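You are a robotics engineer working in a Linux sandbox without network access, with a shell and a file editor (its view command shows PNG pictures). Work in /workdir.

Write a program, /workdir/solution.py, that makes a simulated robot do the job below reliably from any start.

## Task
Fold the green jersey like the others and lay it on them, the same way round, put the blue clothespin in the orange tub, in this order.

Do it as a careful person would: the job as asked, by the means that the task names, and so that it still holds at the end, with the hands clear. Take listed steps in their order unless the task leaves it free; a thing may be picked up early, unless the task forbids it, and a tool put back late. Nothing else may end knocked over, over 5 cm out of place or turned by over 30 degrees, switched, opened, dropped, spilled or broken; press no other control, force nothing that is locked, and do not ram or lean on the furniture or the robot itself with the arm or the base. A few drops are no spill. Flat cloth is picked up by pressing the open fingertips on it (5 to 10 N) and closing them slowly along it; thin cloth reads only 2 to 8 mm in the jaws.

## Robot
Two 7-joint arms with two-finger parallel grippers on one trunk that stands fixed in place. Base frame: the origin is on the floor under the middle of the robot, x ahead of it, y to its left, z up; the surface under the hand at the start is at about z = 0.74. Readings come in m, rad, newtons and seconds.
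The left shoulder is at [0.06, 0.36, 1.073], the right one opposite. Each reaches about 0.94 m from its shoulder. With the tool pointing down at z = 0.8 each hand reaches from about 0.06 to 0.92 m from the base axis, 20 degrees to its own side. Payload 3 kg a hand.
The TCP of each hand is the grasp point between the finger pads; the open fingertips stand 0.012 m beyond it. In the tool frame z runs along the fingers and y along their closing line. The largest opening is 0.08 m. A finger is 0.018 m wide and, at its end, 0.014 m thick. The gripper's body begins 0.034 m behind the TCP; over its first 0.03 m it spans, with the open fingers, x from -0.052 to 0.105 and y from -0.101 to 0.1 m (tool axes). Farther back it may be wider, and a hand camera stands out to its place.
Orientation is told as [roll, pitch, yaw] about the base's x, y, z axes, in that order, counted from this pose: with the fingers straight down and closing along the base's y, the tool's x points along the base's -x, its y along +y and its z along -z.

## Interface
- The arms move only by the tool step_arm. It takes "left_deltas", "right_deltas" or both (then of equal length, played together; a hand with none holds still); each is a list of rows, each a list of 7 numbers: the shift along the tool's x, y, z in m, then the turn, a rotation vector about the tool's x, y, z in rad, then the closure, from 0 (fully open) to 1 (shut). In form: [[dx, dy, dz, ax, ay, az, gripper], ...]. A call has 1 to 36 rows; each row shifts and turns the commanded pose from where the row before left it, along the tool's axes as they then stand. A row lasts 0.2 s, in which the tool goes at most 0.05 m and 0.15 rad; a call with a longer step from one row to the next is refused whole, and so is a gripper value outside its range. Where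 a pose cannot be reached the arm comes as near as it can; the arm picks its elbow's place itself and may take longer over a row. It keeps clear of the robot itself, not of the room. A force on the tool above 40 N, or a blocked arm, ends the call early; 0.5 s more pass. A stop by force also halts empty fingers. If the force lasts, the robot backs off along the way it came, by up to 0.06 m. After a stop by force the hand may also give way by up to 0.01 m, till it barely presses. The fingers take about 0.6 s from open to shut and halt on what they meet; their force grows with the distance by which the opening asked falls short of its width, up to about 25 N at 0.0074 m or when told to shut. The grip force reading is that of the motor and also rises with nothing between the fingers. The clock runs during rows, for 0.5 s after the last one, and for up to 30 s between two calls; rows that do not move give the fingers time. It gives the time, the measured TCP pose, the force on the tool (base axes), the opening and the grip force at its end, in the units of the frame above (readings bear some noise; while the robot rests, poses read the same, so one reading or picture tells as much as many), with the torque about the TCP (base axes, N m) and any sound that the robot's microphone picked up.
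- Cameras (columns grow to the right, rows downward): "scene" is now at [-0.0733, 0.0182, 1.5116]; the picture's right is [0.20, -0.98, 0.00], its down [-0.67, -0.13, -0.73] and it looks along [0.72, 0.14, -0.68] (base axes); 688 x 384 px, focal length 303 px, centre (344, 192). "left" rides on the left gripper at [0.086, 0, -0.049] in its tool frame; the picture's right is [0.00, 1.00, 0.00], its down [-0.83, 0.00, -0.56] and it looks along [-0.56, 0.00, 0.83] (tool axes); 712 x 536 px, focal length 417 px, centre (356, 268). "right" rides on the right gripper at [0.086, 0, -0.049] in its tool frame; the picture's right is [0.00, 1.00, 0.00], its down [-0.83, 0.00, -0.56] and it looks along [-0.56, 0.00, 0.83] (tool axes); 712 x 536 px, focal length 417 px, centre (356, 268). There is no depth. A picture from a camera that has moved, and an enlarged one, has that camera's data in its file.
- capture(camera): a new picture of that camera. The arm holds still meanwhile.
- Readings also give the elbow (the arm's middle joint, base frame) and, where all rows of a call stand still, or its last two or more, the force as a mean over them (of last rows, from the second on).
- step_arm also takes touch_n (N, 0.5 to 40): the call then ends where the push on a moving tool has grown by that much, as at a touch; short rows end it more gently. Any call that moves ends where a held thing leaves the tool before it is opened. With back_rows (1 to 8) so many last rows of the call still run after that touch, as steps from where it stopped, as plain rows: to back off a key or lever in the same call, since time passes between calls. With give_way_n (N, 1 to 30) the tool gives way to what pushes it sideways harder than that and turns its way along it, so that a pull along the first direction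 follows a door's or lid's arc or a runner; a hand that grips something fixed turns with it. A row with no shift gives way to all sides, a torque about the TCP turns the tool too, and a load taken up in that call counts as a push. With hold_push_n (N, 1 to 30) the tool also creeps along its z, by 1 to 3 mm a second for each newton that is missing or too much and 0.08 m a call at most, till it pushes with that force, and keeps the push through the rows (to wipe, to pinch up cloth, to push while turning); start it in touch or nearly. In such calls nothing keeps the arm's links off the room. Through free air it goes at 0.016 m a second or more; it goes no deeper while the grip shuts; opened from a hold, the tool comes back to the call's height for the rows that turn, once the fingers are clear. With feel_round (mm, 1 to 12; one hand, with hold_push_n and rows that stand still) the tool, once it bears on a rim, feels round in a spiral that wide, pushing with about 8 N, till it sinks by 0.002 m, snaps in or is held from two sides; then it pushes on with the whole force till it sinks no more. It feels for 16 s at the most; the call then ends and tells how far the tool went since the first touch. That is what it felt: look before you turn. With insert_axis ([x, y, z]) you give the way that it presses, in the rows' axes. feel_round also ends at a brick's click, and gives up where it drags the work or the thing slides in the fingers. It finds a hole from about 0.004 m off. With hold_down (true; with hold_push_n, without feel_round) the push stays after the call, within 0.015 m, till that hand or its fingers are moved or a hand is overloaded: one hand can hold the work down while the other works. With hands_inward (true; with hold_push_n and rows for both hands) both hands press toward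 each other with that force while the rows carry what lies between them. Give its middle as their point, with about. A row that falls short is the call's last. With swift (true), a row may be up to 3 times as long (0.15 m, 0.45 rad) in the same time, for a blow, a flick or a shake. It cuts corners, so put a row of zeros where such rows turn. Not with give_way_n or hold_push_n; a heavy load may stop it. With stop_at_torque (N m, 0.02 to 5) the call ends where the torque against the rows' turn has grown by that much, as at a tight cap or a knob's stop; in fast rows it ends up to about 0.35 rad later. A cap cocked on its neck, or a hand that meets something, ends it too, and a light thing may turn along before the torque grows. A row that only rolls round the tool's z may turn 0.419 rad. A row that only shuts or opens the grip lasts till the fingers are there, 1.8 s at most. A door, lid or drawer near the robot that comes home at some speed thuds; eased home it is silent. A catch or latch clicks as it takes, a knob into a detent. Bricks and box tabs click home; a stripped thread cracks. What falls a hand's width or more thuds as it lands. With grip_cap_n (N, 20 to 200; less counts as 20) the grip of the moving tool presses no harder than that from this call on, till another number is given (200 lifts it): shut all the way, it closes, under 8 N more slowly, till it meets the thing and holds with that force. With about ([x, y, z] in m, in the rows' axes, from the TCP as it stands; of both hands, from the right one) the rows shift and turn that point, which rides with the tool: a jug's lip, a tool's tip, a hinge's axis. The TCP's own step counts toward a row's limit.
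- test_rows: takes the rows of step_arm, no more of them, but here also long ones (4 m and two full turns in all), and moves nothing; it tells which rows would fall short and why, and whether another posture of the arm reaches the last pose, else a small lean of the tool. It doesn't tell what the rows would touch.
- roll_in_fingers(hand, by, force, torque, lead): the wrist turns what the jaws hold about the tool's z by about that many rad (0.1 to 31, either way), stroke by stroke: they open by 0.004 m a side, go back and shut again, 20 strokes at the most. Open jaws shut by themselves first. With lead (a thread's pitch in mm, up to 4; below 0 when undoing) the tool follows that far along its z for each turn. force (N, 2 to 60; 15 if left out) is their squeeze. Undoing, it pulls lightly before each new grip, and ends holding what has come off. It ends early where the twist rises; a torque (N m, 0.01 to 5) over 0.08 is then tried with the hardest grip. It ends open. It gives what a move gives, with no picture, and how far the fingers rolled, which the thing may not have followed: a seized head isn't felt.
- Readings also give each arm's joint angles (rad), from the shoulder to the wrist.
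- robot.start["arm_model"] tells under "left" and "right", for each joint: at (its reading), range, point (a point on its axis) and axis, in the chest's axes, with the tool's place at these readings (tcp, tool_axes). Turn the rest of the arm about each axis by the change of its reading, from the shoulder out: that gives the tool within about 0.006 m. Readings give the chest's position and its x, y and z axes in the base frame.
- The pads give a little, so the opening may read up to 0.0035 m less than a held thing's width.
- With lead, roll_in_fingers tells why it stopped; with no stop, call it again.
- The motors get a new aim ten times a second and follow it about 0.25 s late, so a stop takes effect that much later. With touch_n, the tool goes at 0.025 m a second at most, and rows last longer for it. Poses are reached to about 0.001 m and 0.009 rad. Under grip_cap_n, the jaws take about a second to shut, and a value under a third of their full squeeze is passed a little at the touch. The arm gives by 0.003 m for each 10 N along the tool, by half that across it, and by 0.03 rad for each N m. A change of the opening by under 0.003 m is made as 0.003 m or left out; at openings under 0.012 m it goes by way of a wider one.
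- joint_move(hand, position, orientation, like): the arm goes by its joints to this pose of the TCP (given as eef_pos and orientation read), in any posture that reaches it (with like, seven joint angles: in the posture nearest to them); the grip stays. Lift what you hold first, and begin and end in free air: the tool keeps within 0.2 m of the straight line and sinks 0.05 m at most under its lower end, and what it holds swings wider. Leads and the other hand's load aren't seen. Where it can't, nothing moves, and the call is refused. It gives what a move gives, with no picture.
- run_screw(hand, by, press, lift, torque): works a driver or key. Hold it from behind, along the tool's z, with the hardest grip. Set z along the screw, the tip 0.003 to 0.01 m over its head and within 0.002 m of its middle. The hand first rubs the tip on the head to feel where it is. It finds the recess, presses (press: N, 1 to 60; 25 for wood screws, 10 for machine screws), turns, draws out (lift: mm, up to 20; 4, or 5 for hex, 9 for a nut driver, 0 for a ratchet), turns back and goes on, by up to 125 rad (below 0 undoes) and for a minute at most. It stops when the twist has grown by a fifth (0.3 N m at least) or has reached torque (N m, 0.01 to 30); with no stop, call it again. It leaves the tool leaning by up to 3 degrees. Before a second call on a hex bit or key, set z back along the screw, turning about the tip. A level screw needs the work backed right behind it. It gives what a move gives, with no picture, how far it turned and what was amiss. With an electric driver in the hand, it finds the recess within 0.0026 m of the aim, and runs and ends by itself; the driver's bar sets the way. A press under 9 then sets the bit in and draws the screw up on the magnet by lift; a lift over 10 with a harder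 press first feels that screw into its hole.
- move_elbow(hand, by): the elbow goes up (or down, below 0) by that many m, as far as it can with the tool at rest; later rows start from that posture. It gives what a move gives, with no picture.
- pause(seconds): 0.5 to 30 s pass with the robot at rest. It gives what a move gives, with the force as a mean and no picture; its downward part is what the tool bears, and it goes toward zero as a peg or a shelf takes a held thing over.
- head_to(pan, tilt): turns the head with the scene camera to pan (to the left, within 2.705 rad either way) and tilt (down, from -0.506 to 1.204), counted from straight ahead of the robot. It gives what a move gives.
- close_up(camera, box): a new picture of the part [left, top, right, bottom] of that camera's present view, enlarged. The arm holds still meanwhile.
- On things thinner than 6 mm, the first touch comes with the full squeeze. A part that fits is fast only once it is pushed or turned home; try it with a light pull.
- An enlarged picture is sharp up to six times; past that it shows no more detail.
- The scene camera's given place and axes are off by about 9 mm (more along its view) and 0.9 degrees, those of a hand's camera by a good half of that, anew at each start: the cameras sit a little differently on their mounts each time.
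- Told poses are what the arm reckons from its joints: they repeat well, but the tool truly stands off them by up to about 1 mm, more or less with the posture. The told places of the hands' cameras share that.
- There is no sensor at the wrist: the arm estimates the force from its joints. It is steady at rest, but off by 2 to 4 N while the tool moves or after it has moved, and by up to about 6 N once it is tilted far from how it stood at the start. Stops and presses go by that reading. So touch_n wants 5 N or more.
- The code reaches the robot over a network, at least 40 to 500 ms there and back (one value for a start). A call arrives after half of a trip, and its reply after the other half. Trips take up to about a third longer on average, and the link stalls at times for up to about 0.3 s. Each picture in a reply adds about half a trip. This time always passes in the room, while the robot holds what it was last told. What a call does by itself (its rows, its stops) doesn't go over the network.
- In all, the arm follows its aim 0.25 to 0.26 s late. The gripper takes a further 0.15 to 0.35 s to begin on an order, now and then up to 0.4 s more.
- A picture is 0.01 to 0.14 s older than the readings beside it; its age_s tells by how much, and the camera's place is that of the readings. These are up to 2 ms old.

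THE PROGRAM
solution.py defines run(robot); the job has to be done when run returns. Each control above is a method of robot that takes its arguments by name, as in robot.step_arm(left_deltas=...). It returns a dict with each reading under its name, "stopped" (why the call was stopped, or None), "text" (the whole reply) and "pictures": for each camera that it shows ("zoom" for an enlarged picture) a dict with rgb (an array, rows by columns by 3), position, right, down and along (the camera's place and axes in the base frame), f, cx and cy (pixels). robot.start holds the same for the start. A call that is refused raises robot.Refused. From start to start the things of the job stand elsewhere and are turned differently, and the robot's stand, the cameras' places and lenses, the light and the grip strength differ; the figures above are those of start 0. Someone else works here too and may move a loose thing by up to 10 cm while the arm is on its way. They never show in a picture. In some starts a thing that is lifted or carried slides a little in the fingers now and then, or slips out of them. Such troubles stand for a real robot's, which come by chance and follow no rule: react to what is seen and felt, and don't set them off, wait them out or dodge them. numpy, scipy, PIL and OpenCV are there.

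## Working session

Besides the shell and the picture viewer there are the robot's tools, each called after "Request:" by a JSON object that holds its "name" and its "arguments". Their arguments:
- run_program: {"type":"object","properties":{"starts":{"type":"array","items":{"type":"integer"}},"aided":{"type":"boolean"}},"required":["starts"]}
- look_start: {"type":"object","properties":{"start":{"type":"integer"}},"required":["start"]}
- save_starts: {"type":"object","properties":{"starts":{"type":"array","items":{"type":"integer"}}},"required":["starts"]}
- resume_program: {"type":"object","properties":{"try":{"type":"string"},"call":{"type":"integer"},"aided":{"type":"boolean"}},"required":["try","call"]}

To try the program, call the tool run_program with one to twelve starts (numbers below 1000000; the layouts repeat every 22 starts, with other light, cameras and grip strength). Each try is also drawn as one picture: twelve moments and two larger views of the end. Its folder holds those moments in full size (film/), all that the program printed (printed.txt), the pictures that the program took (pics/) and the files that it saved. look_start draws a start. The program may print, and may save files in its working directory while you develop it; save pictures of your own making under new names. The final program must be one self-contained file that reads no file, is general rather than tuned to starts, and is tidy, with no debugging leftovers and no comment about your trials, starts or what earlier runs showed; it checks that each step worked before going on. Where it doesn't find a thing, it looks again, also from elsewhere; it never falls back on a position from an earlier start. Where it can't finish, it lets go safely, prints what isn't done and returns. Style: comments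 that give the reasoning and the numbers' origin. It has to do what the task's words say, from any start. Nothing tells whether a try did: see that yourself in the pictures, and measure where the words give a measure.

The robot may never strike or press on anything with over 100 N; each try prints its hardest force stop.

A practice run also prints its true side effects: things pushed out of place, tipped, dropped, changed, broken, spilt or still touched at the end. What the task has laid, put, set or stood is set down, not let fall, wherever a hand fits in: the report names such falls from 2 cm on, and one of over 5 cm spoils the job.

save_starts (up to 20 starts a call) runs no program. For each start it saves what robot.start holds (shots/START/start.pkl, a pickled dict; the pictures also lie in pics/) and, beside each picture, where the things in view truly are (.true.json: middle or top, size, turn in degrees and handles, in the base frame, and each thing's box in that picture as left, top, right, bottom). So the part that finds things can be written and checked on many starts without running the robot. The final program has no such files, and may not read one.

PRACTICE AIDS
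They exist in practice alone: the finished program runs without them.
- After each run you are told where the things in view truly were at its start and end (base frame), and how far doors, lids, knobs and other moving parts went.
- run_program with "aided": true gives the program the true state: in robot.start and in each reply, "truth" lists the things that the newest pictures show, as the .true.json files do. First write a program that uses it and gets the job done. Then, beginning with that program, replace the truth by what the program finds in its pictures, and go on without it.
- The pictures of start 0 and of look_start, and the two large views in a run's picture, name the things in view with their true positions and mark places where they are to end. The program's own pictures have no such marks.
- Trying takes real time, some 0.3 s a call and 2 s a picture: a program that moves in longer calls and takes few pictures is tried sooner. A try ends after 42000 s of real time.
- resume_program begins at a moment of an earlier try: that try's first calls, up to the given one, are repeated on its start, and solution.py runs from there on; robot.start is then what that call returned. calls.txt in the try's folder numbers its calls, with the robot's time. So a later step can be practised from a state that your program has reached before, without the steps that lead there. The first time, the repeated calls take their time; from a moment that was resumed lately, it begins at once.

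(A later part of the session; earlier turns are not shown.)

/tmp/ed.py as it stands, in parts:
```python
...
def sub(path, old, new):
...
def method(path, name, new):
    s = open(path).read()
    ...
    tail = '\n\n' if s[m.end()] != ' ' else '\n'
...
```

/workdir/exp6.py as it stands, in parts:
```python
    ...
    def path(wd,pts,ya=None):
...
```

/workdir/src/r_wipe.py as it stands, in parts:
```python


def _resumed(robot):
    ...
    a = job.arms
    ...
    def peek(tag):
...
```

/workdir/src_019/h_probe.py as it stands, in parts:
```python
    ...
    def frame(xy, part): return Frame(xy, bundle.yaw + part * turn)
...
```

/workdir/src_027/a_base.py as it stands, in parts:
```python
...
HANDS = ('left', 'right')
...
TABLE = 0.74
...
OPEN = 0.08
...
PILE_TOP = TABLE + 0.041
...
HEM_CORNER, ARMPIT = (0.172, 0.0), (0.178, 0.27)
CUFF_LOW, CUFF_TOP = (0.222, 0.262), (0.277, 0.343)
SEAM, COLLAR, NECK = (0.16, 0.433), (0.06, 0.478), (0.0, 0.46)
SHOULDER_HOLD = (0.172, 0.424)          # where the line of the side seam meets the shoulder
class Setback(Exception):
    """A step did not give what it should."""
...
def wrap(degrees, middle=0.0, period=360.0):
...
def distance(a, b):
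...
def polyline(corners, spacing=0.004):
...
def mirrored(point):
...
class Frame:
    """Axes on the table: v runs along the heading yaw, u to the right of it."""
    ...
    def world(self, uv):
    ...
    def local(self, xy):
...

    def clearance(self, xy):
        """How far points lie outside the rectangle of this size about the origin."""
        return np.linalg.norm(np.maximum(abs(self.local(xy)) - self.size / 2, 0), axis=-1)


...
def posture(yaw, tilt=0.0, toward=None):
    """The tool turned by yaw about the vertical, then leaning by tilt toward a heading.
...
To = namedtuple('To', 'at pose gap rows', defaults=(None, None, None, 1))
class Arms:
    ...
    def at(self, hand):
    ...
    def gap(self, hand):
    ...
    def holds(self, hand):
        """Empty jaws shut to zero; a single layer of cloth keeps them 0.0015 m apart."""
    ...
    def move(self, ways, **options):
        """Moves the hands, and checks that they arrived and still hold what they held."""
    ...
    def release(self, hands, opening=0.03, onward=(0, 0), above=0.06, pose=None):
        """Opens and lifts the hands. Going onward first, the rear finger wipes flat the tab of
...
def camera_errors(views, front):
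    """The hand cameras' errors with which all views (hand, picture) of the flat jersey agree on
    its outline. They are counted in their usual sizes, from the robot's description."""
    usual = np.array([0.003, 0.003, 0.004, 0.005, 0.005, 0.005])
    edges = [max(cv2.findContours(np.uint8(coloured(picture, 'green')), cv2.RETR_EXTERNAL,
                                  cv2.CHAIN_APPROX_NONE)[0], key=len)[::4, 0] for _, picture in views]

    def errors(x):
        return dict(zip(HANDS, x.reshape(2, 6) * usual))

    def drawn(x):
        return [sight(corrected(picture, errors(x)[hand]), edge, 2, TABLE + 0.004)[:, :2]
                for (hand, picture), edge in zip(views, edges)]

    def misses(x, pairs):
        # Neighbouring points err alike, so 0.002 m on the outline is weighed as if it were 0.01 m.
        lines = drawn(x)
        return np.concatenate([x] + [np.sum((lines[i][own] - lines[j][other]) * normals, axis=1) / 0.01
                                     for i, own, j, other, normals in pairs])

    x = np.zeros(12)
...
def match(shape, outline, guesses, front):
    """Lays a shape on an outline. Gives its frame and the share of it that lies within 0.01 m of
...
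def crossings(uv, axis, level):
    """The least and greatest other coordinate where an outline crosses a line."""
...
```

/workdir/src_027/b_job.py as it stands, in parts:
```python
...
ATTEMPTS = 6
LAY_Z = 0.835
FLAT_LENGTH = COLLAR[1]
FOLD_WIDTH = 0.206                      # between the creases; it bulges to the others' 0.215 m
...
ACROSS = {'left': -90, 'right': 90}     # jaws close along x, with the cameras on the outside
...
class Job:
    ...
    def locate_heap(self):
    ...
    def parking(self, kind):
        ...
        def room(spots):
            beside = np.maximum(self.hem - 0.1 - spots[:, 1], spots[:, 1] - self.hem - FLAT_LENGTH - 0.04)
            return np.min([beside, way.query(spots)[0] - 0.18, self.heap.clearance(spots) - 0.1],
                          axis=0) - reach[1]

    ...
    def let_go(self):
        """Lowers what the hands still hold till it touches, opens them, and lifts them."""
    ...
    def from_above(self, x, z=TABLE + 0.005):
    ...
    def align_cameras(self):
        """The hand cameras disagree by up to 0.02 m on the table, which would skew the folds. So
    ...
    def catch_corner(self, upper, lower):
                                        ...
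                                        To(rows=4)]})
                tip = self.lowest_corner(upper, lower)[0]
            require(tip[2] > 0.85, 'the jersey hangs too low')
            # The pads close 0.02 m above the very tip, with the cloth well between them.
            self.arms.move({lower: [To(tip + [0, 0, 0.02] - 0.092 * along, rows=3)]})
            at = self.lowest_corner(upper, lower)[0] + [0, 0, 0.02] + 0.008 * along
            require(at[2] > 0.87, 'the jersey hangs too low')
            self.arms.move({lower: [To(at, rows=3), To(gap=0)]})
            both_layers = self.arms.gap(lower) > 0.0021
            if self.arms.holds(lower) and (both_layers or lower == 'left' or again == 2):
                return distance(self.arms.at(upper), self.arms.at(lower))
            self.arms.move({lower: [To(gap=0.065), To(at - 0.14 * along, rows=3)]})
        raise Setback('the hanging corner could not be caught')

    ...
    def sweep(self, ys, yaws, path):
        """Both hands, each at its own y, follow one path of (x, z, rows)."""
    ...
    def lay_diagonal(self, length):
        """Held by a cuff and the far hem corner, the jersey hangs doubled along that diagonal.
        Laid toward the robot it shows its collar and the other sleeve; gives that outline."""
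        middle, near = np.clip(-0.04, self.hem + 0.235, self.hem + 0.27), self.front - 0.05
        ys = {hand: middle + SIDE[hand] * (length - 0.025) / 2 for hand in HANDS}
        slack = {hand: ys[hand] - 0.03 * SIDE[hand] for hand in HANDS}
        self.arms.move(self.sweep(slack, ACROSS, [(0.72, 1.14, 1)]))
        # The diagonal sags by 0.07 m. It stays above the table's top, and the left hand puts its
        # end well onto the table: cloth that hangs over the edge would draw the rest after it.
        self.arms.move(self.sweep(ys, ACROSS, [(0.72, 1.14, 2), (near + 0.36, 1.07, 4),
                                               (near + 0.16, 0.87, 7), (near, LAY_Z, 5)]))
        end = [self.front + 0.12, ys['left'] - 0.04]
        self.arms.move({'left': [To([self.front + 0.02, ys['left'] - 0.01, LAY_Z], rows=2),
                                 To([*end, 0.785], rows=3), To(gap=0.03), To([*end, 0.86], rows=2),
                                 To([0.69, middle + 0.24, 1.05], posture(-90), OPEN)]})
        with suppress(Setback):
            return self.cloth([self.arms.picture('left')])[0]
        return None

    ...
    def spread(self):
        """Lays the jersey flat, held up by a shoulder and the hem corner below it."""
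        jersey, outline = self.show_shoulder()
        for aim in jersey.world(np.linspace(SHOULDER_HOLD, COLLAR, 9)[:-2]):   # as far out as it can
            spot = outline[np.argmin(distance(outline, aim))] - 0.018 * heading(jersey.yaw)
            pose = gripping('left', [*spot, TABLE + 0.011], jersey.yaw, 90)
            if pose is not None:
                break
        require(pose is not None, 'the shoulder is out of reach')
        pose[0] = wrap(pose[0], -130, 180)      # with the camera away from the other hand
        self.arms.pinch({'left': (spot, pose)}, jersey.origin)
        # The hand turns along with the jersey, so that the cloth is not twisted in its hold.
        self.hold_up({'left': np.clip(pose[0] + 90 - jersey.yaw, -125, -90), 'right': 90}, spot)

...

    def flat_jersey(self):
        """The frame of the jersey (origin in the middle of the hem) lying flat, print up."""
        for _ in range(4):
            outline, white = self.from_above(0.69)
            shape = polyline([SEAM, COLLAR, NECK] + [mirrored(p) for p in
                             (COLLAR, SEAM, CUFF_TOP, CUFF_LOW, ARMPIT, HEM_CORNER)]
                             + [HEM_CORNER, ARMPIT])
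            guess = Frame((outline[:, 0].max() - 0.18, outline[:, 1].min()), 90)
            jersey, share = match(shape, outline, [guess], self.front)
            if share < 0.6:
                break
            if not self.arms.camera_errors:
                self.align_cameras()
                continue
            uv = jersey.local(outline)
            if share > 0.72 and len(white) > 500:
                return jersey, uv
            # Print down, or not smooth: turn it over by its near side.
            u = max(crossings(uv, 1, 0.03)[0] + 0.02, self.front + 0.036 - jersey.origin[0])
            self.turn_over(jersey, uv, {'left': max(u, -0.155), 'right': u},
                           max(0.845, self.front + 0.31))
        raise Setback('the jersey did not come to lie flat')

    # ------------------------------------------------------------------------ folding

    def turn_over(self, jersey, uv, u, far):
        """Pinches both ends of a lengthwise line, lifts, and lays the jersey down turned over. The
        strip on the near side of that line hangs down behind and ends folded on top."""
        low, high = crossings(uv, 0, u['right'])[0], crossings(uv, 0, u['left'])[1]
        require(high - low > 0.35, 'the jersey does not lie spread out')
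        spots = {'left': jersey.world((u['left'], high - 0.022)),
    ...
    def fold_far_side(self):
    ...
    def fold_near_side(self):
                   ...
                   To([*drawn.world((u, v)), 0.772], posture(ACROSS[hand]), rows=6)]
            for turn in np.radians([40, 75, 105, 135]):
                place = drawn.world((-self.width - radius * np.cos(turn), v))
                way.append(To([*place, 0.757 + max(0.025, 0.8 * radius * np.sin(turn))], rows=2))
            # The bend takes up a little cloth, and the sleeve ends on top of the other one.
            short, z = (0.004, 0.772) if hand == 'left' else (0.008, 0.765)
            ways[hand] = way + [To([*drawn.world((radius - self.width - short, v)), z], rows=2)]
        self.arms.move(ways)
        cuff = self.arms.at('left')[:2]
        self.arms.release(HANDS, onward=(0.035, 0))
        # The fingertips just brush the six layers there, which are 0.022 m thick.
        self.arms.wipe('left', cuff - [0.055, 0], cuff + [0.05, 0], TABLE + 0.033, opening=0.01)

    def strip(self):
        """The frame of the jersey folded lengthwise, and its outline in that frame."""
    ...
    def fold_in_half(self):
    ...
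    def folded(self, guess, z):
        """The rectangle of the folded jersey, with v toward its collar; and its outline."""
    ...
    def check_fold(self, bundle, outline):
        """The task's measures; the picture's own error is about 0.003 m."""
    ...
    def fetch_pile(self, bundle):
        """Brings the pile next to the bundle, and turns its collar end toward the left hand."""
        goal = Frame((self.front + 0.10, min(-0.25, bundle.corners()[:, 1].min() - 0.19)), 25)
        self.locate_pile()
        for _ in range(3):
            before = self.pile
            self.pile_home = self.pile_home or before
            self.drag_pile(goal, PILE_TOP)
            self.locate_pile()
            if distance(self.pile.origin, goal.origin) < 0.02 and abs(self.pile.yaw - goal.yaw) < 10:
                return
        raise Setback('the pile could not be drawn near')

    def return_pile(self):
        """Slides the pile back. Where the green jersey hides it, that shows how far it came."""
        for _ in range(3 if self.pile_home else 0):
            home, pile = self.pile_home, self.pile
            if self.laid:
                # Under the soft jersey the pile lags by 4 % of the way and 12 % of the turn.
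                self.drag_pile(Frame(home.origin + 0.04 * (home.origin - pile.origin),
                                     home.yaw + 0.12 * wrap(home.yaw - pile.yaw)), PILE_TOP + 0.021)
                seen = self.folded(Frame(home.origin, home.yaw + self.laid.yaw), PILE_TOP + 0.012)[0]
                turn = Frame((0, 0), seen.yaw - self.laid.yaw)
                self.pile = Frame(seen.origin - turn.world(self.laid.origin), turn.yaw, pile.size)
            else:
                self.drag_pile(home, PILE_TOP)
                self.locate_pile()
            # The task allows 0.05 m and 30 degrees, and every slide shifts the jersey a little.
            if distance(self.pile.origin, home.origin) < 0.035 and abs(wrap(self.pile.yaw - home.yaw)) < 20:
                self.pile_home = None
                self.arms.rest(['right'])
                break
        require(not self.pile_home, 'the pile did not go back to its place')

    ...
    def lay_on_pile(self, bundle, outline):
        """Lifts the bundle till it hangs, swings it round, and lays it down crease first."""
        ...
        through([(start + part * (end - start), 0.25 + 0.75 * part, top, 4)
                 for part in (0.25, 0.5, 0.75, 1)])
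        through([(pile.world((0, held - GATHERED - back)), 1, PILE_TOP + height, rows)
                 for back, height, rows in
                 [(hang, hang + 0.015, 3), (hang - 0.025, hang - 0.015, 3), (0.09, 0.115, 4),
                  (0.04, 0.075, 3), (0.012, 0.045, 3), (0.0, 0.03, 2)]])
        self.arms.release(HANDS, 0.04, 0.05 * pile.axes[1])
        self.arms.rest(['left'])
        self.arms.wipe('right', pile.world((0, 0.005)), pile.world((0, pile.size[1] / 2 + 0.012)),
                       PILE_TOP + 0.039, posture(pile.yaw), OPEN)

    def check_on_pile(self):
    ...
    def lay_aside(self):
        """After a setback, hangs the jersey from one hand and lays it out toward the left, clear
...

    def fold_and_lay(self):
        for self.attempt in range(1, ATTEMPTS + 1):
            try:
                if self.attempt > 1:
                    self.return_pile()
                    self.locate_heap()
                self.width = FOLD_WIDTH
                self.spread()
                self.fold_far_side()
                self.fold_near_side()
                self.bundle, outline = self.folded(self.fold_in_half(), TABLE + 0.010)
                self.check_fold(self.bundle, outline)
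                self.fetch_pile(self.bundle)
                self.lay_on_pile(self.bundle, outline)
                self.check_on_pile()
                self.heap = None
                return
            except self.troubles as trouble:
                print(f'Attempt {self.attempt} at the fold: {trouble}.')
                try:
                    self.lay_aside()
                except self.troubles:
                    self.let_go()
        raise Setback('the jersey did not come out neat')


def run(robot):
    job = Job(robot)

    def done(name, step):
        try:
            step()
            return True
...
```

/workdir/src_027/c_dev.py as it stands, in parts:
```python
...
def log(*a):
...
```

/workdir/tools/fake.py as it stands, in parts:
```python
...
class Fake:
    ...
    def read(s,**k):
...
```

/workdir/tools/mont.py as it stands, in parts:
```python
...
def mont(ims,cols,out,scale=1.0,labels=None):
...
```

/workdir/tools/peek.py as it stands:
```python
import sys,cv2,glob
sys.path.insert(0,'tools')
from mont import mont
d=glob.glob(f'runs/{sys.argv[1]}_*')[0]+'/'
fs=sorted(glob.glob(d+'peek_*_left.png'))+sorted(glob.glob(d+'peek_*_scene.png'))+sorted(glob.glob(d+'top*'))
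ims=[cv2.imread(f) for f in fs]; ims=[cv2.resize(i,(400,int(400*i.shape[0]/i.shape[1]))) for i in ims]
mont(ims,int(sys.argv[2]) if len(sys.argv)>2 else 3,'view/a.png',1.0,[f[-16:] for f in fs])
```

View /workdir/view/a.png

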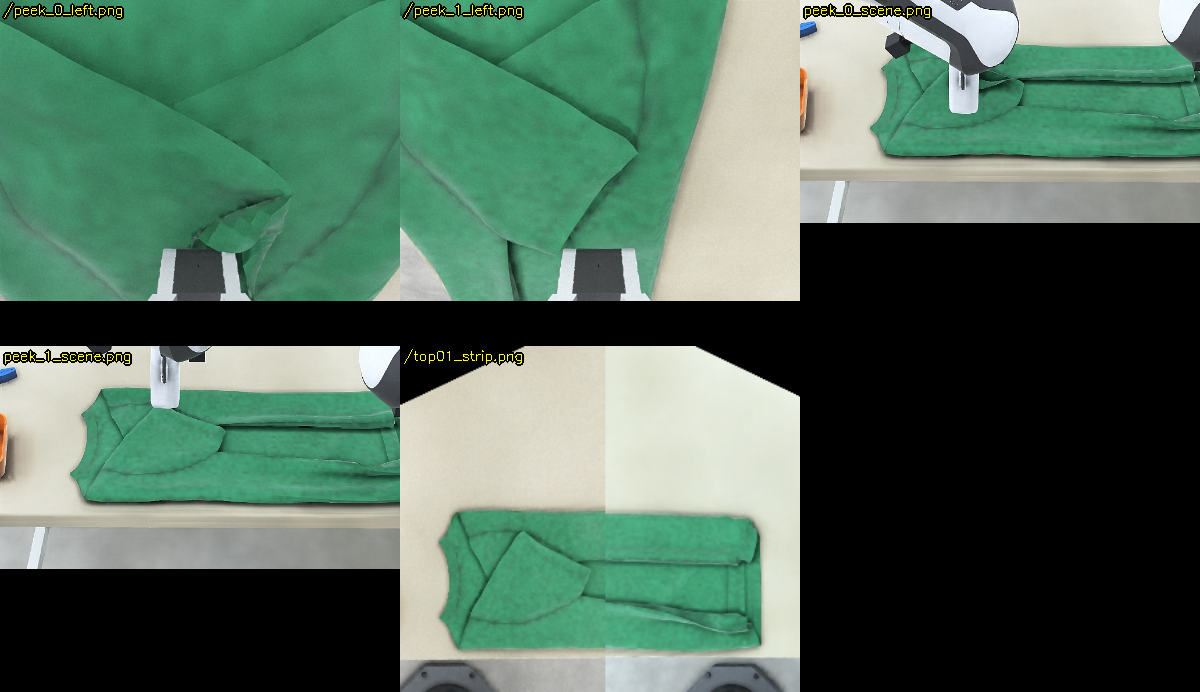

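```bash
cd /workdir; cat > src/s_var.py <<'E'

def variant(job, a, cuff, corner, peek):
    a.release(HANDS, onward=(0.035, 0))
    ways = {}
    for hand, xy, back, z in (('left', cuff, 0.055, TABLE + 0.033), ('right', corner, 0.025, TABLE + 0.030)):
        start, end = xy - [back, 0], xy + [0.045, 0]
        ways[hand] = [To([*start, z + 0.05], None, 0.0), To([*start, z], rows=2), To([*end, z], rows=5), To([*end, z + 0.05], rows=2)]
    a.move(ways); peek('0')
E
./make.sh c_dev.py g_dev.py r_wipe.py s_var.py
```

```text
1706 /workdir/solution.py
```

Request:
{"name": "resume_program", "arguments": {"try": "027_start414", "call": 89, "aided": true}}

```text
start 414: the program ran to its end; ended at 162 s after 9 calls; force stops 0; side effects: pin tub was pushed out of place; picture: runs/030_start414/film.png
truly, at the start (base frame, m): green soccer jersey middle [0.737, -0.236, 0.766], its own corners (two of the hem, then the upper outer ends) [[0.693, -0.276, 0.746], [0.702, -0.224, 0.742], [0.757, -0.264, 0.741], [0.686, -0.099, 0.747]], the middle of its top edge [0.761, -0.186, 0.742], 20% lying open; blue clothespin middle [0.765, 0.176, 0.748], turned -65.0 degrees; pin tub top [0.618, 0.143, 0.744], turned -82.0 degrees; orange tub middle [0.618, 0.143, 0.76], turned -82.0 degrees; yellow clothespin middle [0.641, 0.146, 0.752], turned -86.0 degrees; folded red soccer jersey middle [0.692, -0.54, 0.771], turned -74.0 degrees; folded blue soccer jersey middle [0.706, -0.538, 0.75], turned -76.0 degrees
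truly, at the end (base frame, m): green soccer jersey middle [0.63, -0.059, 0.746], its own corners (two of the hem, then the upper outer ends) [[0.66, -0.295, 0.744], [0.605, -0.296, 0.75], [0.696, 0.061, 0.756], [0.574, 0.074, 0.747]], the middle of its top edge [0.63, 0.158, 0.742], 53% lying open; blue clothespin middle [0.758, 0.321, 0.748], turned -64.0 degrees; pin tub top [0.597, 0.324, 0.744], turned -81.0 degrees; yellow clothespin middle [0.628, 0.328, 0.752], turned -86.0 degrees; orange tub middle [0.597, 0.324, 0.76], turned -81.0 degrees; folded red soccer jersey middle [0.692, -0.54, 0.771], turned -74.0 degrees; folded blue soccer jersey middle [0.706, -0.538, 0.75], turned -76.0 degrees
```

```bash
cd /workdir; grep -v peek runs/030*/log.txt | cut -c1-200 | tail -5; python3 tools/peek.py 030
```

```text
#9 from_above/pictures_from capture right real 2 t None
   J {'own_corners': [[0.66, -0.295, 0.744], [0.605, -0.296, 0.75], [0.696, 0.061, 0.756], [0.574, 0.074, 0.747]], 'neck': [0.63, 0.158, 0.742], 'top_z': 0.768, 'lies_open': 0.53}
FLAWS the second side fold is crooked [-0.018, -0.004, -0.002, -0.002, 0.001]
   strip (F(0.626,-0.312 89.4), [[-0.094, 0.094], [-0.1, 0.102], [-0.102, 0.102]], np.float64(0.479))
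end {'green soccer jersey': ([0.63, -0.059, 0.746], None), 'blue clothespin': ([0.758, 0.321, 0.748], -64.0), 'yellow clothespin': ([0.628, 0.328, 0.752], -86.0), 'orange tub': ([0.597, 0.324, 0.76], 
```

View /workdir/view/a.png

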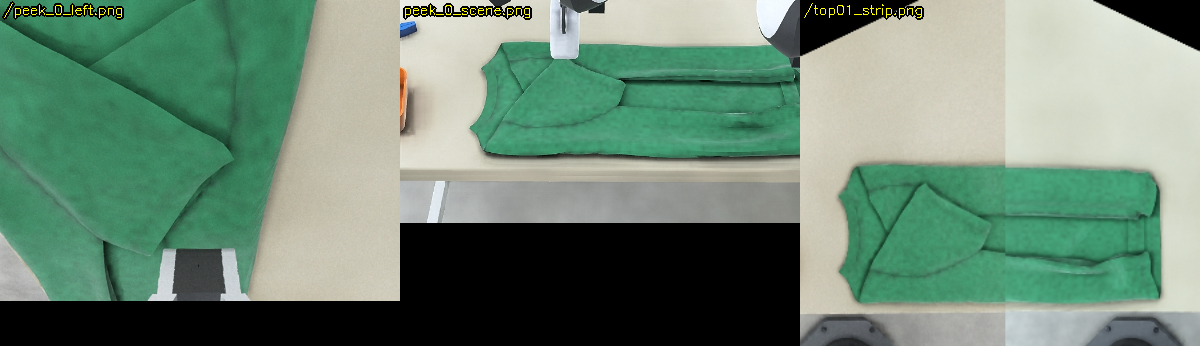

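```bash
cd /workdir; cat src/i_force.py; for s in 397 401 406 408 410 412; do echo $s $(ls runs/027_start$s/top* | sed 's/.*top//; s/.png//' | tr '\n' ' '); done; python3 - <<'E'
import glob,sys,cv2
sys.path.insert(0,'tools')
from mont import mont
fs=[]
for d in sorted(glob.glob('runs/027_start*')+glob.glob('runs/023_start*')+glob.glob('runs/022_start*')):
    f=sorted(glob.glob(d+'/top*.png'))
    for i,x in enumerate(f[:-1]):
        if 'folded' in x and 'take_tip' in f[i+1]: fs.append(f[i+1])
print(fs)
mont(fs,4,'view/a.png',1.0)
E
```

```text
FORCE = {14: 'lay_diagonal', 20: 'lay_diagonal', 1: 'lay_diagonal', 3: 'strip', 13: 'strip', 17: 'strip', 5: 'check_fold', 10: 'check_fold', 16: 'lay_on_pile', 18: 'lay_on_pile', 8: 'fold_far_side', 12: 'take_shoulders'}.get(START % 22)
class Enough(BaseException): pass
DONE = []; T0 = time.time()
if FORCE:
    _forced = getattr(Job, FORCE)
    def _force(self, *a):
        r = _forced(self, *a)
        if not DONE or (FORCE == 'lay_diagonal' and len(DONE) < 2):
            DONE.append(self.attempt)
            if FORCE == 'lay_diagonal': log('SETBACK forced lay', r is not None and by_sleeve(r, self.front)); return None
            if FORCE == 'lay_on_pile': self.folded(self.pile, PILE_TOP + 0.012)
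            raise Setback('forced')
        return r
    setattr(Job, FORCE, _force)
_move = Arms.move; LAYS = [0]
def _moved(self, *a, **k):
    if time.time() - T0 > 185 * 60: log('SETBACK time is up'); raise Enough()
    r = _move(self, *a, **k)
    if traceback.extract_stack()[-2].name == 'lay_diagonal':
        LAYS[0] += 1
        cv2.imwrite(f'lay{LAYS[0]:02d}.png', np.ascontiguousarray(self.picture('scene', [194, 92, 494, 332])['rgb'][..., ::-1]))
    return r
_moved.__name__ = 'move'; _moved.__code__ = _moved.__code__.replace(co_name='move')
Arms.move = _moved
_run2 = run
def run(robot):
    with suppress(Enough): _run2(robot)
397 01_take_tip 02_take_tip 03_lay_diagonal 04_lay_diagonal 05_lay_diagonal 06_flat_jersey 07_flat_jersey 08_fold_near_side 09_strip
401 01_take_tip 02_take_tip 03_lay_diagonal 04_flat_jersey 05_flat_jersey 06_fold_near_side 07_strip 08_folded 09_take_tip
406 01_take_tip 02_take_tip 03_lay_diagonal 04_flat_jersey 05_flat_jersey 06_flat_jersey 07_flat_jersey 08_fold_near_side 09_strip 10_folded 11_take_tip
408 01_take_tip 02_lay_diagonal 03_flat_jersey 04_flat_jersey 05_fold_near_side 06_strip 07_take_tip
410 01_take_tip 02_take_tip 03_lay_diagonal 04_lay_diagonal 05_lay_diagonal 06_flat_jersey 07_flat_jersey 08_flat_jersey 09_flat_jersey 10_fold_near_side
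412 01_take_tip 02_take_tip 03_lay_diagonal 04_flat_jersey 05_flat_jersey 06_fold_near_side 07_strip 08_folded 09_folded
['runs/022_start343/top09_take_tip.png', 'runs/022_start348/top12_take_tip.png', 'runs/023_start362/top08_take_tip.png', 'runs/023_start366/top08_take_tip.png', 'runs/023_start368/top08_take_tip.png', 'runs/023_start370/top09_take_tip.png', 'runs/027_start401/top09_take_tip.png', 'runs/027_start406/top11_take_tip.png']
```

View /workdir/view/a.png

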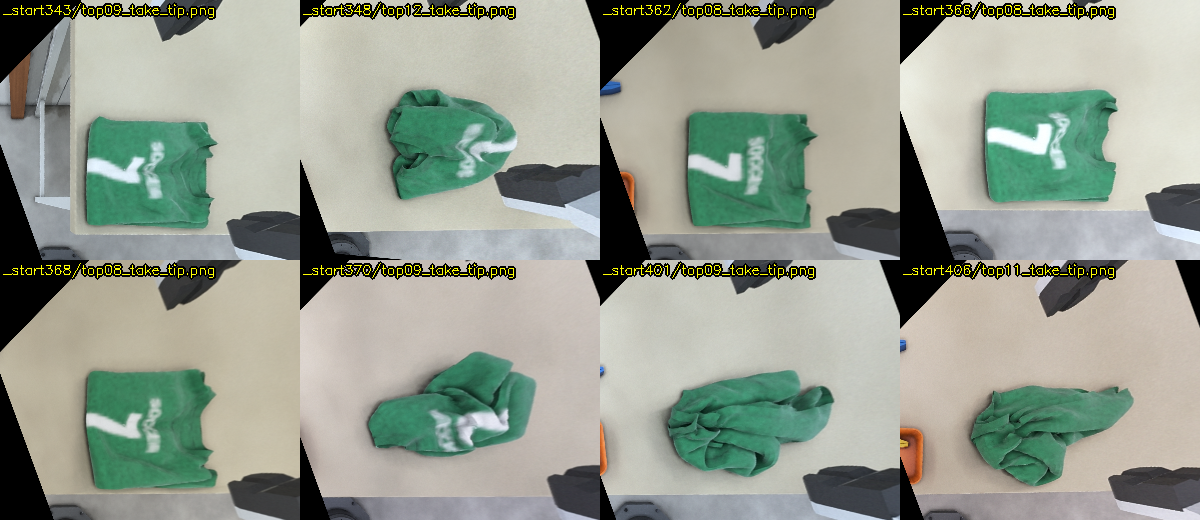

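```bash
cd /workdir; python3 - <<'E'
exec(open('/workdir/tools/ed.py').read())
method(A,'wipe','''
    def wipe(self, strokes, gap, pose=None):
        """Draws the fingertips just over the cloth, which flips a folded-back end out; strokes
        are {hand: (start, end, z)}. Jaws that are nearly shut would catch the cloth's edge, so
        they have to be quite shut or wide open."""
        self.move({hand: [To(gap=gap), To([*start, z + 0.05], pose), To([*start, z], rows=2),
                          To([*end, z], rows=5), To([*end, z + 0.05], rows=2)]
                   for hand, (start, end, z) in strokes.items()})
''')
sub(B,'''        cuff = self.arms.at('left')[:2]
        self.arms.release(HANDS, onward=(0.035, 0))
        # The fingertips just brush the six layers there, which are 0.022 m thick.
        self.arms.wipe('left', cuff - [0.055, 0], cuff + [0.05, 0], TABLE + 0.033, opening=0.01)
''','''        cuff, corner = (self.arms.at(hand)[:2] for hand in HANDS)
        self.arms.release(HANDS, onward=(0.035, 0))
        # The fingertips just clear the layers there: 0.021 m under the cuff, 0.015 m at the hem.
        self.arms.wipe({'left': (cuff - [0.055, 0], cuff + [0.045, 0], TABLE + 0.033),
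                        'right': (corner - [0.025, 0], corner + [0.045, 0], TABLE + 0.030)}, 0)
''')
sub(B,'''        self.arms.wipe('right', pile.world((0, 0.005)), pile.world((0, pile.size[1] / 2 + 0.012)),
                       PILE_TOP + 0.039, posture(pile.yaw), OPEN)
''','''        start, end = pile.world([(0, 0.005), (0, pile.size[1] / 2 + 0.012)])
        self.arms.wipe({'right': (start, end, PILE_TOP + 0.039)}, OPEN, posture(pile.yaw))
''')
sub(B,"LAY_Z = 0.835\n","")
sub(B,'''        self.arms.move(self.sweep(ys, ACROSS, [(0.72, 1.14, 2), (near + 0.36, 1.07, 4),
                                               (near + 0.16, 0.87, 7), (near, LAY_Z, 5)]))
        end = [self.front + 0.12, ys['left'] - 0.04]
        self.arms.move({'left': [To([self.front + 0.02, ys['left'] - 0.01, LAY_Z], rows=2),''',
'''        low, end = TABLE + 0.095, [self.front + 0.12, ys['left'] - 0.04]
        self.arms.move(self.sweep(ys, ACROSS, [(0.72, 1.14, 2), (near + 0.36, 1.07, 4),
                                               (near + 0.16, 0.87, 7), (near, low, 5)]))
        self.arms.move({'left': [To([self.front + 0.02, ys['left'] - 0.01, low], rows=2),''')
sub(B,'''            both_layers = self.arms.gap(lower) > 0.0021
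            if self.arms.holds(lower) and (both_layers or lower == 'left' or again == 2):
''','''            both_layers = self.arms.gap(lower) > 0.0021
            if self.arms.holds(lower) and (both_layers or again == 2):
''')
method(B,'flat_jersey','''
    def flat_jersey(self):
        """The frame of the jersey (origin in the middle of the hem) lying flat, print up; and its
        outline in that frame."""
        near_side = [mirrored(p) for p in (COLLAR, SEAM, CUFF_TOP, CUFF_LOW, ARMPIT, HEM_CORNER)]
        shape = polyline([SEAM, COLLAR, NECK, *near_side, HEM_CORNER, ARMPIT])
        for _ in range(5):
            outline, white = self.from_above(0.69)
            far, hem = outline[:, 0].max(), outline[:, 1].min()
            jersey, share = match(shape, outline, [Frame((far - 0.18, hem), 90)], self.front)
            if abs(outline[:, 1].max() - hem - FLAT_LENGTH) > 0.08:
                break
            if not self.arms.camera_errors:
                if share < 0.4:
                    break
                self.align_cameras()
                continue
            if share > 0.72 and len(white) > 500:
                return jersey, jersey.local(outline)
            # Print down, not smooth, or with a side folded in: it is turned over by its near
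            # side, and whatever lies beyond that falls open while it hangs.
            if share < 0.6:
                jersey = Frame((crossings(outline, 1, hem + 0.03)[0] + HEM_CORNER[0], hem), 90)
            uv = jersey.local(outline)
            at_hem, at_shoulder = (crossings(uv, 1, v)[0] + 0.02 for v in (0.03, 0.41))
            u = max(at_hem, self.front + 0.036 - jersey.origin[0])
            self.turn_over(jersey, uv, {'left': max(u, at_shoulder, -0.155), 'right': u},
                           max(0.845, self.front + 0.31))
        raise Setback('the jersey did not come to lie flat')
''')
method(B,'fold_and_lay','''
    def fold_and_lay(self):
        creased = False     # the jersey lies folded lengthwise; hung by a tip it would stay so
        for self.attempt in range(1, ATTEMPTS + 1):
            try:
                if self.attempt > 1:
                    self.return_pile()
                    self.locate_heap()
                if not creased:
                    self.spread()
                creased, self.width = False, FOLD_WIDTH
                self.fold_far_side()
                creased = True
                self.fold_near_side()
                self.bundle, outline = self.folded(self.fold_in_half(), TABLE + 0.010)
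                creased = False
                self.check_fold(self.bundle, outline)
                self.fetch_pile(self.bundle)
                self.lay_on_pile(self.bundle, outline)
                self.check_on_pile()
                self.heap = None
                return
            except self.troubles as trouble:
                print(f'Attempt {self.attempt} at the fold: {trouble}.')
                if any(self.arms.at(hand)[2] > 0.84 for hand in filter(self.arms.holds, HANDS)):
                    creased = False
                if not creased:
                    with suppress(*self.troubles):
                        self.lay_aside()
                self.let_go()
        raise Setback('the jersey did not come out neat')
''')
E
grep -n "def let_go" -A20 src/b_job.py | tail -8; awk 'length>100{print FILENAME": "FNR": "length}' src/a_base.py src/b_job.py
```

```text
299-        for hand in HANDS:
300-            with suppress(Setback, self.robot.Refused):
301-                self.arms.release([hand], 0.045)
302-                self.arms.part()
303-
304-    # ------------------------------------------------------------------------ unfolding
305-
306-    def cloth(self, pictures, z=TABLE + 0.005):
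src/a_base.py: 426: 102
src/a_base.py: 438: 103
src/b_job.py: 208: 106
src/b_job.py: 502: 101
src/b_job.py: 779: 101
src/b_job.py: 791: 101
src/b_job.py: 798: 108
```

```bash
cd /workdir; python3 - <<'E'
exec(open('/workdir/tools/ed.py').read())
sub(A,'''                                  cv2.CHAIN_APPROX_NONE)[0], key=len)[::4, 0] for _, picture in views]
''','''                                  cv2.CHAIN_APPROX_NONE)[0], key=len)[::4, 0]
             for _, picture in views]
''')
sub(A,'''        return np.concatenate([x] + [np.sum((lines[i][own] - lines[j][other]) * normals, axis=1) / 0.01
                                     for i, own, j, other, normals in pairs])
''','''        apart = [np.sum((lines[i][own] - lines[j][other]) * normals, axis=1)
                 for i, own, j, other, normals in pairs]
        return np.r_[x, np.concatenate(apart) / 0.01]
''')
sub(B,'''            beside = np.maximum(self.hem - 0.1 - spots[:, 1], spots[:, 1] - self.hem - FLAT_LENGTH - 0.04)
''','''            along = spots[:, 1] - self.hem
            beside = np.maximum(-0.1 - along, along - FLAT_LENGTH - 0.04)
''')
sub(B,'''        for aim in jersey.world(np.linspace(SHOULDER_HOLD, COLLAR, 9)[:-2]):   # as far out as it can
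''','''        # The left hand takes the shoulder as far from the collar as it reaches.
        for aim in jersey.world(np.linspace(SHOULDER_HOLD, COLLAR, 9)[:-2]):
''')
sub(B,'''            if distance(self.pile.origin, goal.origin) < 0.02 and abs(self.pile.yaw - goal.yaw) < 10:
''','''            if self.pile.is_near(goal, 0.02, 10):
''')
sub(B,'''                seen = self.folded(Frame(home.origin, home.yaw + self.laid.yaw), PILE_TOP + 0.012)[0]
''','''                expected = Frame(home.origin, home.yaw + self.laid.yaw)
                seen = self.folded(expected, PILE_TOP + 0.012)[0]
''')
sub(B,'''            if distance(self.pile.origin, home.origin) < 0.035 and abs(wrap(self.pile.yaw - home.yaw)) < 20:
''','''            if self.pile.is_near(home, 0.035, 20):
''')
sub(A,'''    def clearance(self, xy):''','''    def is_near(self, other, shift, turn):
        return (distance(self.origin, other.origin) < shift
                and abs(wrap(self.yaw - other.yaw)) < turn)

    def clearance(self, xy):''')
E
awk 'length>100{print FILENAME": "FNR": "length}' src/a_base.py src/b_job.py; ./make.sh; python3 tools/fake.py 0 14 20 13 | grep -v parked | cut -c1-200 | head -20; FAIL=strip python3 tools/fake.py 0 | grep -v parked | cut -c1-200 | head; grep -h "find_pile" runs/027_start414/log.txt | head -3
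cat > src/r_retry.py <<'E'


class Enough(BaseException): pass
def _resumed(robot):
    job = Job(robot); job.attempt = 1; job.width = FOLD_WIDTH
    a = job.arms
    a.asked = {h: 0 for h in HANDS}
    job.front = 0.511; job.hem = -0.298; job.pan = -0.28
    job.pile = Frame((0.692, -0.54), 16, np.array([0.2, 0.225]))
    cuff, corner = a.at('left')[:2], a.at('right')[:2]
    a.release(HANDS, onward=(0.035, 0))
    a.wipe({'left': (cuff - [0.055, 0], cuff + [0.045, 0], TABLE + 0.033),
            'right': (corner - [0.025, 0], corner + [0.045, 0], TABLE + 0.030)}, 0)
    job.strip()
    job.align_cameras(); log('errors', a.camera_errors)
    job.let_go(); job.locate_heap()
    try:
        job.fold_far_side(); job.fold_near_side(); job.strip()
    except Setback: pass
_run = _resumed
E
./make.sh c_dev.py g_dev.py r_retry.py
```

```text
1612 /workdir/solution.py
== 0 t 323 hem -0.098 front 0.509 ends [-0.59  0.69] pile [ 0.794 -0.264] 21 tub off 0.005 pin [-0.011 -0.002]
== 14 t 318 hem -0.240 front 0.558 ends [-0.84  0.43] pile [ 0.791 -0.615] -12 tub off 0.000 pin [-0.011  0.002]
== 20 t 341 hem -0.327 front 0.558 ends [-0.94  0.33] pile [ 0.794 -0.706] -19 tub off 0.001 pin [-0.011 -0.003]
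== 13 t 373 hem -0.340 front 0.509 ends [-1.09  0.18] pile [ 0.848 -0.757] -37 tub off 0.005 pin [-0.011  0.002]
Attempt 1 at the fold: forced.
== 0 t 369 hem -0.098 front 0.509 ends [-0.59  0.69] pile [ 0.794 -0.264] 21 tub off 0.005 pin [-0.011 -0.002]
   find_pile F(0.721,-0.555 17.1 0.206x0.231)
   find_pile F(0.692,-0.539 15.6 0.202x0.227)
1726 /workdir/solution.py
```

Request:
{"name": "resume_program", "arguments": {"try": "027_start414", "call": 89, "aided": true}}

```text
start 414: the program ran to its end; ended at 295 s after 60 calls; force stops 0; side effects: pin tub was pushed out of place; picture: runs/031_start414/film.png
truly, at the start (base frame, m): green soccer jersey middle [0.737, -0.236, 0.766], its own corners (two of the hem, then the upper outer ends) [[0.693, -0.276, 0.746], [0.702, -0.224, 0.742], [0.757, -0.264, 0.741], [0.686, -0.099, 0.747]], the middle of its top edge [0.761, -0.186, 0.742], 20% lying open; blue clothespin middle [0.765, 0.176, 0.748], turned -65.0 degrees; pin tub top [0.618, 0.143, 0.744], turned -82.0 degrees; orange tub middle [0.618, 0.143, 0.76], turned -82.0 degrees; yellow clothespin middle [0.641, 0.146, 0.752], turned -86.0 degrees; folded red soccer jersey middle [0.692, -0.54, 0.771], turned -74.0 degrees; folded blue soccer jersey middle [0.706, -0.538, 0.75], turned -76.0 degrees
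truly, at the end (base frame, m): green soccer jersey middle [0.638, -0.046, 0.746], its own corners (two of the hem, then the upper outer ends) [[0.689, -0.298, 0.748], [0.575, -0.297, 0.758], [0.67, 0.068, 0.762], [0.591, 0.077, 0.745]], the middle of its top edge [0.639, 0.174, 0.742], 57% lying open; blue clothespin middle [0.758, 0.321, 0.748], turned -64.0 degrees; pin tub top [0.597, 0.324, 0.744], turned -81.0 degrees; yellow clothespin middle [0.628, 0.328, 0.752], turned -86.0 degrees; orange tub middle [0.597, 0.324, 0.76], turned -81.0 degrees; folded red soccer jersey middle [0.692, -0.54, 0.771], turned -74.0 degrees; folded blue soccer jersey middle [0.706, -0.538, 0.75], turned -76.0 degrees
```

```bash
cd /workdir; grep -v "capture" runs/031*/log.txt | sed 's/F\[[^]]*\]//g; s/q\[[^]]*\]//g' | cut -c1-190; python3 tools/peek.py 031
```

```text
#1 _resumed/release   real 132 t 156.7 | l n5 [0.6732, 0.04, 0.8314]  gap 0.0305  | r n5 [0.5752, -0.2981, 0.8252]  gap 0.0305 
#2 _resumed/wipe   real 60 t 160.1 | l n12 [0.6836, 0.0416, 0.8228]  gap 0.0  | r n12 [0.5856, -0.2987, 0.8196]  gap 0.0 
#3 from_above/pictures_from   real 11 t 162.6 | l n6 [0.6411, 0.1751, 1.0503]  gap 0.0799  | r n6 [0.6408, -0.3025, 1.05]  gap 0.0797 
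   J {'own_corners': [[0.66, -0.295, 0.744], [0.605, -0.296, 0.75], [0.689, 0.062, 0.758], [0.574, 0.074, 0.747]], 'neck': [0.63, 0.157, 0.742], 'top_z': 0.768, 'lies_open': 0.53}
FLAWS the second side fold is crooked [-0.018, -0.008, 0.0, -0.002, 0.001]
   strip (F(0.626,-0.312 89.4), [[-0.094, 0.094], [-0.098, 0.1], [-0.104, 0.102]], np.float64(0.479))
#6 align_cameras/pictures_from   real 5 t 164.6 | l n2 [0.6891, 0.1776, 1.0505]  gap 0.0799  | r n2 [0.6895, -0.3033, 1.0501]  gap 0.0797 
#9 align_cameras/pictures_from   real 8 t 167.5 | l n11 [0.6014, 0.1068, 1.0504]  gap 0.0799  | r n11 [0.6008, -0.2325, 1.0498]  gap 0.0797 
errors {'left': array([ 0.00274998, -0.0049698 , -0.00125386,  0.00608296, -0.00270436,
        0.00909289]), 'right': array([-0.00131044, -0.00190523, -0.00644425, -0.00201565, -0.00266279,
       -0.00671387])}
#12 let_go/release   real 6 t 170.2 | l n3 [0.6016, 0.1068, 1.1105]  gap 0.0451 
#13 let_go/release   real 7 t 172.7 | r n3 [0.6017, -0.2324, 1.1097]  gap 0.0449 
#14 views/rest   real 6 t 174.8 | l n8 [0.5501, 0.4008, 1.1703]  gap 0.0799  | r n8 [0.5492, -0.3992, 1.17]  gap 0.0799 
#15 views/rest joint_move  real 5 t 176.2
#16 views/overview head_to  real 4 t 177.5
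#17 overview/scene close_up scene real 2 t None
#18 from_above/pictures_from   real 7 t 180.5 | l n11 [0.691, 0.1772, 1.0508]  gap 0.0799  | r n11 [0.6903, -0.3034, 1.0506]  gap 0.0799 
   J {'own_corners': [[0.66, -0.295, 0.744], [0.605, -0.296, 0.75], [0.689, 0.062, 0.758], [0.574, 0.074, 0.747]], 'neck': [0.63, 0.157, 0.742], 'top_z': 0.768, 'lies_open': 0.53}
   match (F(0.556,-0.314 90.5), np.float64(0.6091370558375635))
#21 turn_over/pinch   real 28 t 183.3 | l n10 [0.5485, 0.133, 0.7554]  gap 0.0398  | r n10 [0.5542, -0.2947, 0.7555]  gap 0.0394 
#22 turn_over/pinch   real 266 t 190.4 | l n3 [0.5501, 0.1325, 0.7555]  gap 0.0065  | r n3 [0.5557, -0.2946, 0.756]  gap 0.006 
#23 flat_jersey/turn_over   real 88 t 193.6 | l n12 [0.4736, 0.1478, 1.1617]  gap 0.006  | r n12 [0.4765, -0.2764, 1.1606]  gap 0.0053 
#24 turn_over/lay_away   real 109 t 197.9 | l n18 [0.8437, 0.151, 0.7672]  gap 0.006  | r n18 [0.8455, -0.2796, 0.7676]  gap 0.0053 
#25 lay_away/release   real 50 t 199.8 | l n3 [0.8442, 0.1506, 0.827]  gap 0.03  | r n3 [0.8449, -0.2802, 0.8284]  gap 0.0302 
#26 from_above/pictures_from   real 9 t 202.3 | l n6 [0.6903, 0.1766, 1.0498]  gap 0.0799  | r n6 [0.6905, -0.3025, 1.0479]  gap 0.0799 
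   J {'own_corners': [[0.614, -0.298, 0.742], [0.877, -0.284, 0.742], [0.759, 0.075, 0.741], [0.513, 0.083, 0.741]], 'neck': [0.788, 0.173, 0.742], 'top_z': 0.775, 'lies_open': 0.74}
   match (F(0.699,-0.299 93.8), np.float64(0.3940520446096654))
#29 turn_over/pinch   real 24 t 205.1 | l n10 [0.6286, 0.1258, 0.7548]  gap 0.0398  | r n10 [0.6293, -0.2789, 0.7551]  gap 0.0396 
#30 turn_over/pinch   real 178 t 212.3 | l n3 [0.6289, 0.1255, 0.7548]  gap 0.0053  | r n3 [0.63, -0.2791, 0.7552]  gap 0.0046 
#31 flat_jersey/turn_over   real 70 t 215.4 | l n12 [0.4744, 0.1256, 1.1618]  gap 0.0043  | r n12 [0.474, -0.2789, 1.1617]  gap 0.0038 
#32 turn_over/lay_away   real 95 t 219.7 | l n18 [0.8453, 0.1287, 0.768]  gap 0.0043  | r n18 [0.8448, -0.2773, 0.7672]  gap 0.0038 
#33 lay_away/release   real 44 t 222.0 | l n3 [0.8458, 0.128, 0.8291]  gap 0.0305  | r n3 [0.844, -0.2769, 0.8296]  gap 0.03 
#34 from_above/pictures_from   real 9 t 224.5 | l n6 [0.691, 0.1762, 1.0499]  gap 0.0799  | r n6 [0.6895, -0.3024, 1.0508]  gap 0.0799 
   J {'own_corners': [[0.844, -0.293, 0.748], [0.531, -0.296, 0.745], [0.483, 0.081, 0.684], [0.747, 0.091, 0.746]], 'neck': [0.71, 0.178, 0.742], 'top_z': 0.763, 'lies_open': 0.87}
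   match (F(0.691,-0.297 91.4), np.float64(0.8286852589641435))
#37 turn_over/pinch   real 20 t 227.4 | l n10 [0.5435, 0.1262, 0.7551]  gap 0.0398  | r n10 [0.5555, -0.2754, 0.7542]  gap 0.0396 
#38 turn_over/pinch   real 223 t 234.5 | l n3 [0.544, 0.126, 0.7549]  gap 0.005  | r n3 [0.5561, -0.2755, 0.7546]  gap 0.0036 
#39 flat_jersey/turn_over   real 206 t 238.2 | l n12 [0.4729, 0.1252, 1.1612]  gap 0.0048  | r n12 [0.4741, -0.2759, 1.1606]  gap 0.0036 
#40 turn_over/lay_away   real 264 t 243.2 | l n18 [0.8453, 0.1278, 0.769]  gap 0.0048  | r n18 [0.8443, -0.2803, 0.769]  gap 0.0036 
#41 lay_away/release   real 80 t 244.7 | l n3 [0.8454, 0.1279, 0.8287]  gap 0.03  | r n3 [0.844, -0.2806, 0.8283]  gap 0.0295 
#42 from_above/pictures_from   real 12 t 247.2 | l n6 [0.6892, 0.1781, 1.0497]  gap 0.0799  | r n6 [0.6896, -0.3024, 1.0486]  gap 0.0797 
   J {'own_corners': [[0.548, -0.314, 0.742], [0.833, -0.298, 0.747], [0.764, 0.095, 0.752], [0.497, 0.061, 0.667]], 'neck': [0.699, 0.169, 0.742], 'top_z': 0.762, 'lies_open': 0.87}
   match (F(0.691,-0.303 90.4), np.float64(0.844))
#45 turn_over/pinch   real 32 t 250.0 | l n10 [0.588, 0.1311, 0.7548]  gap 0.0398  | r n10 [0.6096, -0.2925, 0.7546]  gap 0.0396 
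#46 turn_over/pinch   real 253 t 257.0 | l n3 [0.5883, 0.1307, 0.7548]  gap 0.0048  | r n3 [0.6106, -0.2922, 0.7549]  gap 0.005 
#47 fold_far_side/turn_over   real 122 t 260.1 | l n12 [0.4736, 0.1427, 1.1619]  gap 0.0043  | r n12 [0.4725, -0.2801, 1.1614]  gap 0.0043 
#48 turn_over/lay_away   real 178 t 264.6 | l n18 [0.8599, 0.1472, 0.7672]  gap 0.0043  | r n18 [0.8601, -0.2776, 0.7685]  gap 0.0043 
#49 lay_away/release   real 69 t 266.3 | l n3 [0.8597, 0.1467, 0.827]  gap 0.0305  | r n3 [0.8606, -0.2776, 0.8284]  gap 0.0302 
#50 from_above/pictures_from   real 9 t 268.3 | l n6 [0.6894, 0.1776, 1.0498]  gap 0.0799  | r n6 [0.6899, -0.3037, 1.0503]  gap 0.0799 
   J {'own_corners': [[0.814, -0.294, 0.748], [0.6, -0.292, 0.742], [0.509, 0.09, 0.745], [0.727, 0.087, 0.745]], 'neck': [0.778, 0.182, 0.742], 'top_z': 0.763, 'lies_open': 0.79}
FLAWS the first side fold is crooked [-0.006, 0.018, -0.005]
#53 fold_near_side/pinch   real 34 t 271.3 | l n11 [0.5413, 0.0669, 0.7546]  gap 0.0403  | r n11 [0.6116, -0.2697, 0.7545]  gap 0.0396 
#54 fold_near_side/pinch   real 224 t 278.5 | l n3 [0.5417, 0.0669, 0.7546]  gap 0.0048  | r n3 [0.6119, -0.2696, 0.7546]  gap 0.0043 
#55 _resumed/fold_near_side   real 193 t 282.6 | l n18 [0.6284, 0.0564, 0.7716]  gap 0.0043  | r n18 [0.541, -0.2788, 0.7656]  gap 0.0038 
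#56 fold_near_side/release   real 288 t 289.0 | l n5 [0.6622, 0.0568, 0.831]  gap 0.0302  | r n5 [0.5764, -0.2788, 0.8256]  gap 0.0298 
#57 fold_near_side/wipe   real 104 t 292.5 | l n12 [0.6737, 0.0566, 0.8243]  gap 0.0  | r n12 [0.5861, -0.279, 0.8211]  gap 0.0 
#58 from_above/pictures_from   real 17 t 294.4 | l n6 [0.6411, 0.1768, 1.0494]  gap 0.0797  | r n6 [0.6402, -0.3021, 1.0494]  gap 0.0799 
   J {'own_corners': [[0.689, -0.298, 0.748], [0.575, -0.297, 0.758], [0.67, 0.068, 0.762], [0.591, 0.077, 0.745]], 'neck': [0.639, 0.174, 0.742], 'top_z': 0.762, 'lies_open': 0.57}
FLAWS the second side fold is crooked [0.006, 0.004, -0.006, 0.0, 0.012]
   strip (F(0.640,-0.300 90.0), [[-0.11, 0.114], [-0.11, 0.112], [-0.106, 0.106]], np.float64(0.49))
end {'green soccer jersey': ([0.638, -0.046, 0.746], None), 'blue clothespin': ([0.758, 0.321, 0.748], -64.0), 'yellow clothespin': ([0.628, 0.328, 0.752], -86.0), 'orange tub': ([0.597, 0.3
```

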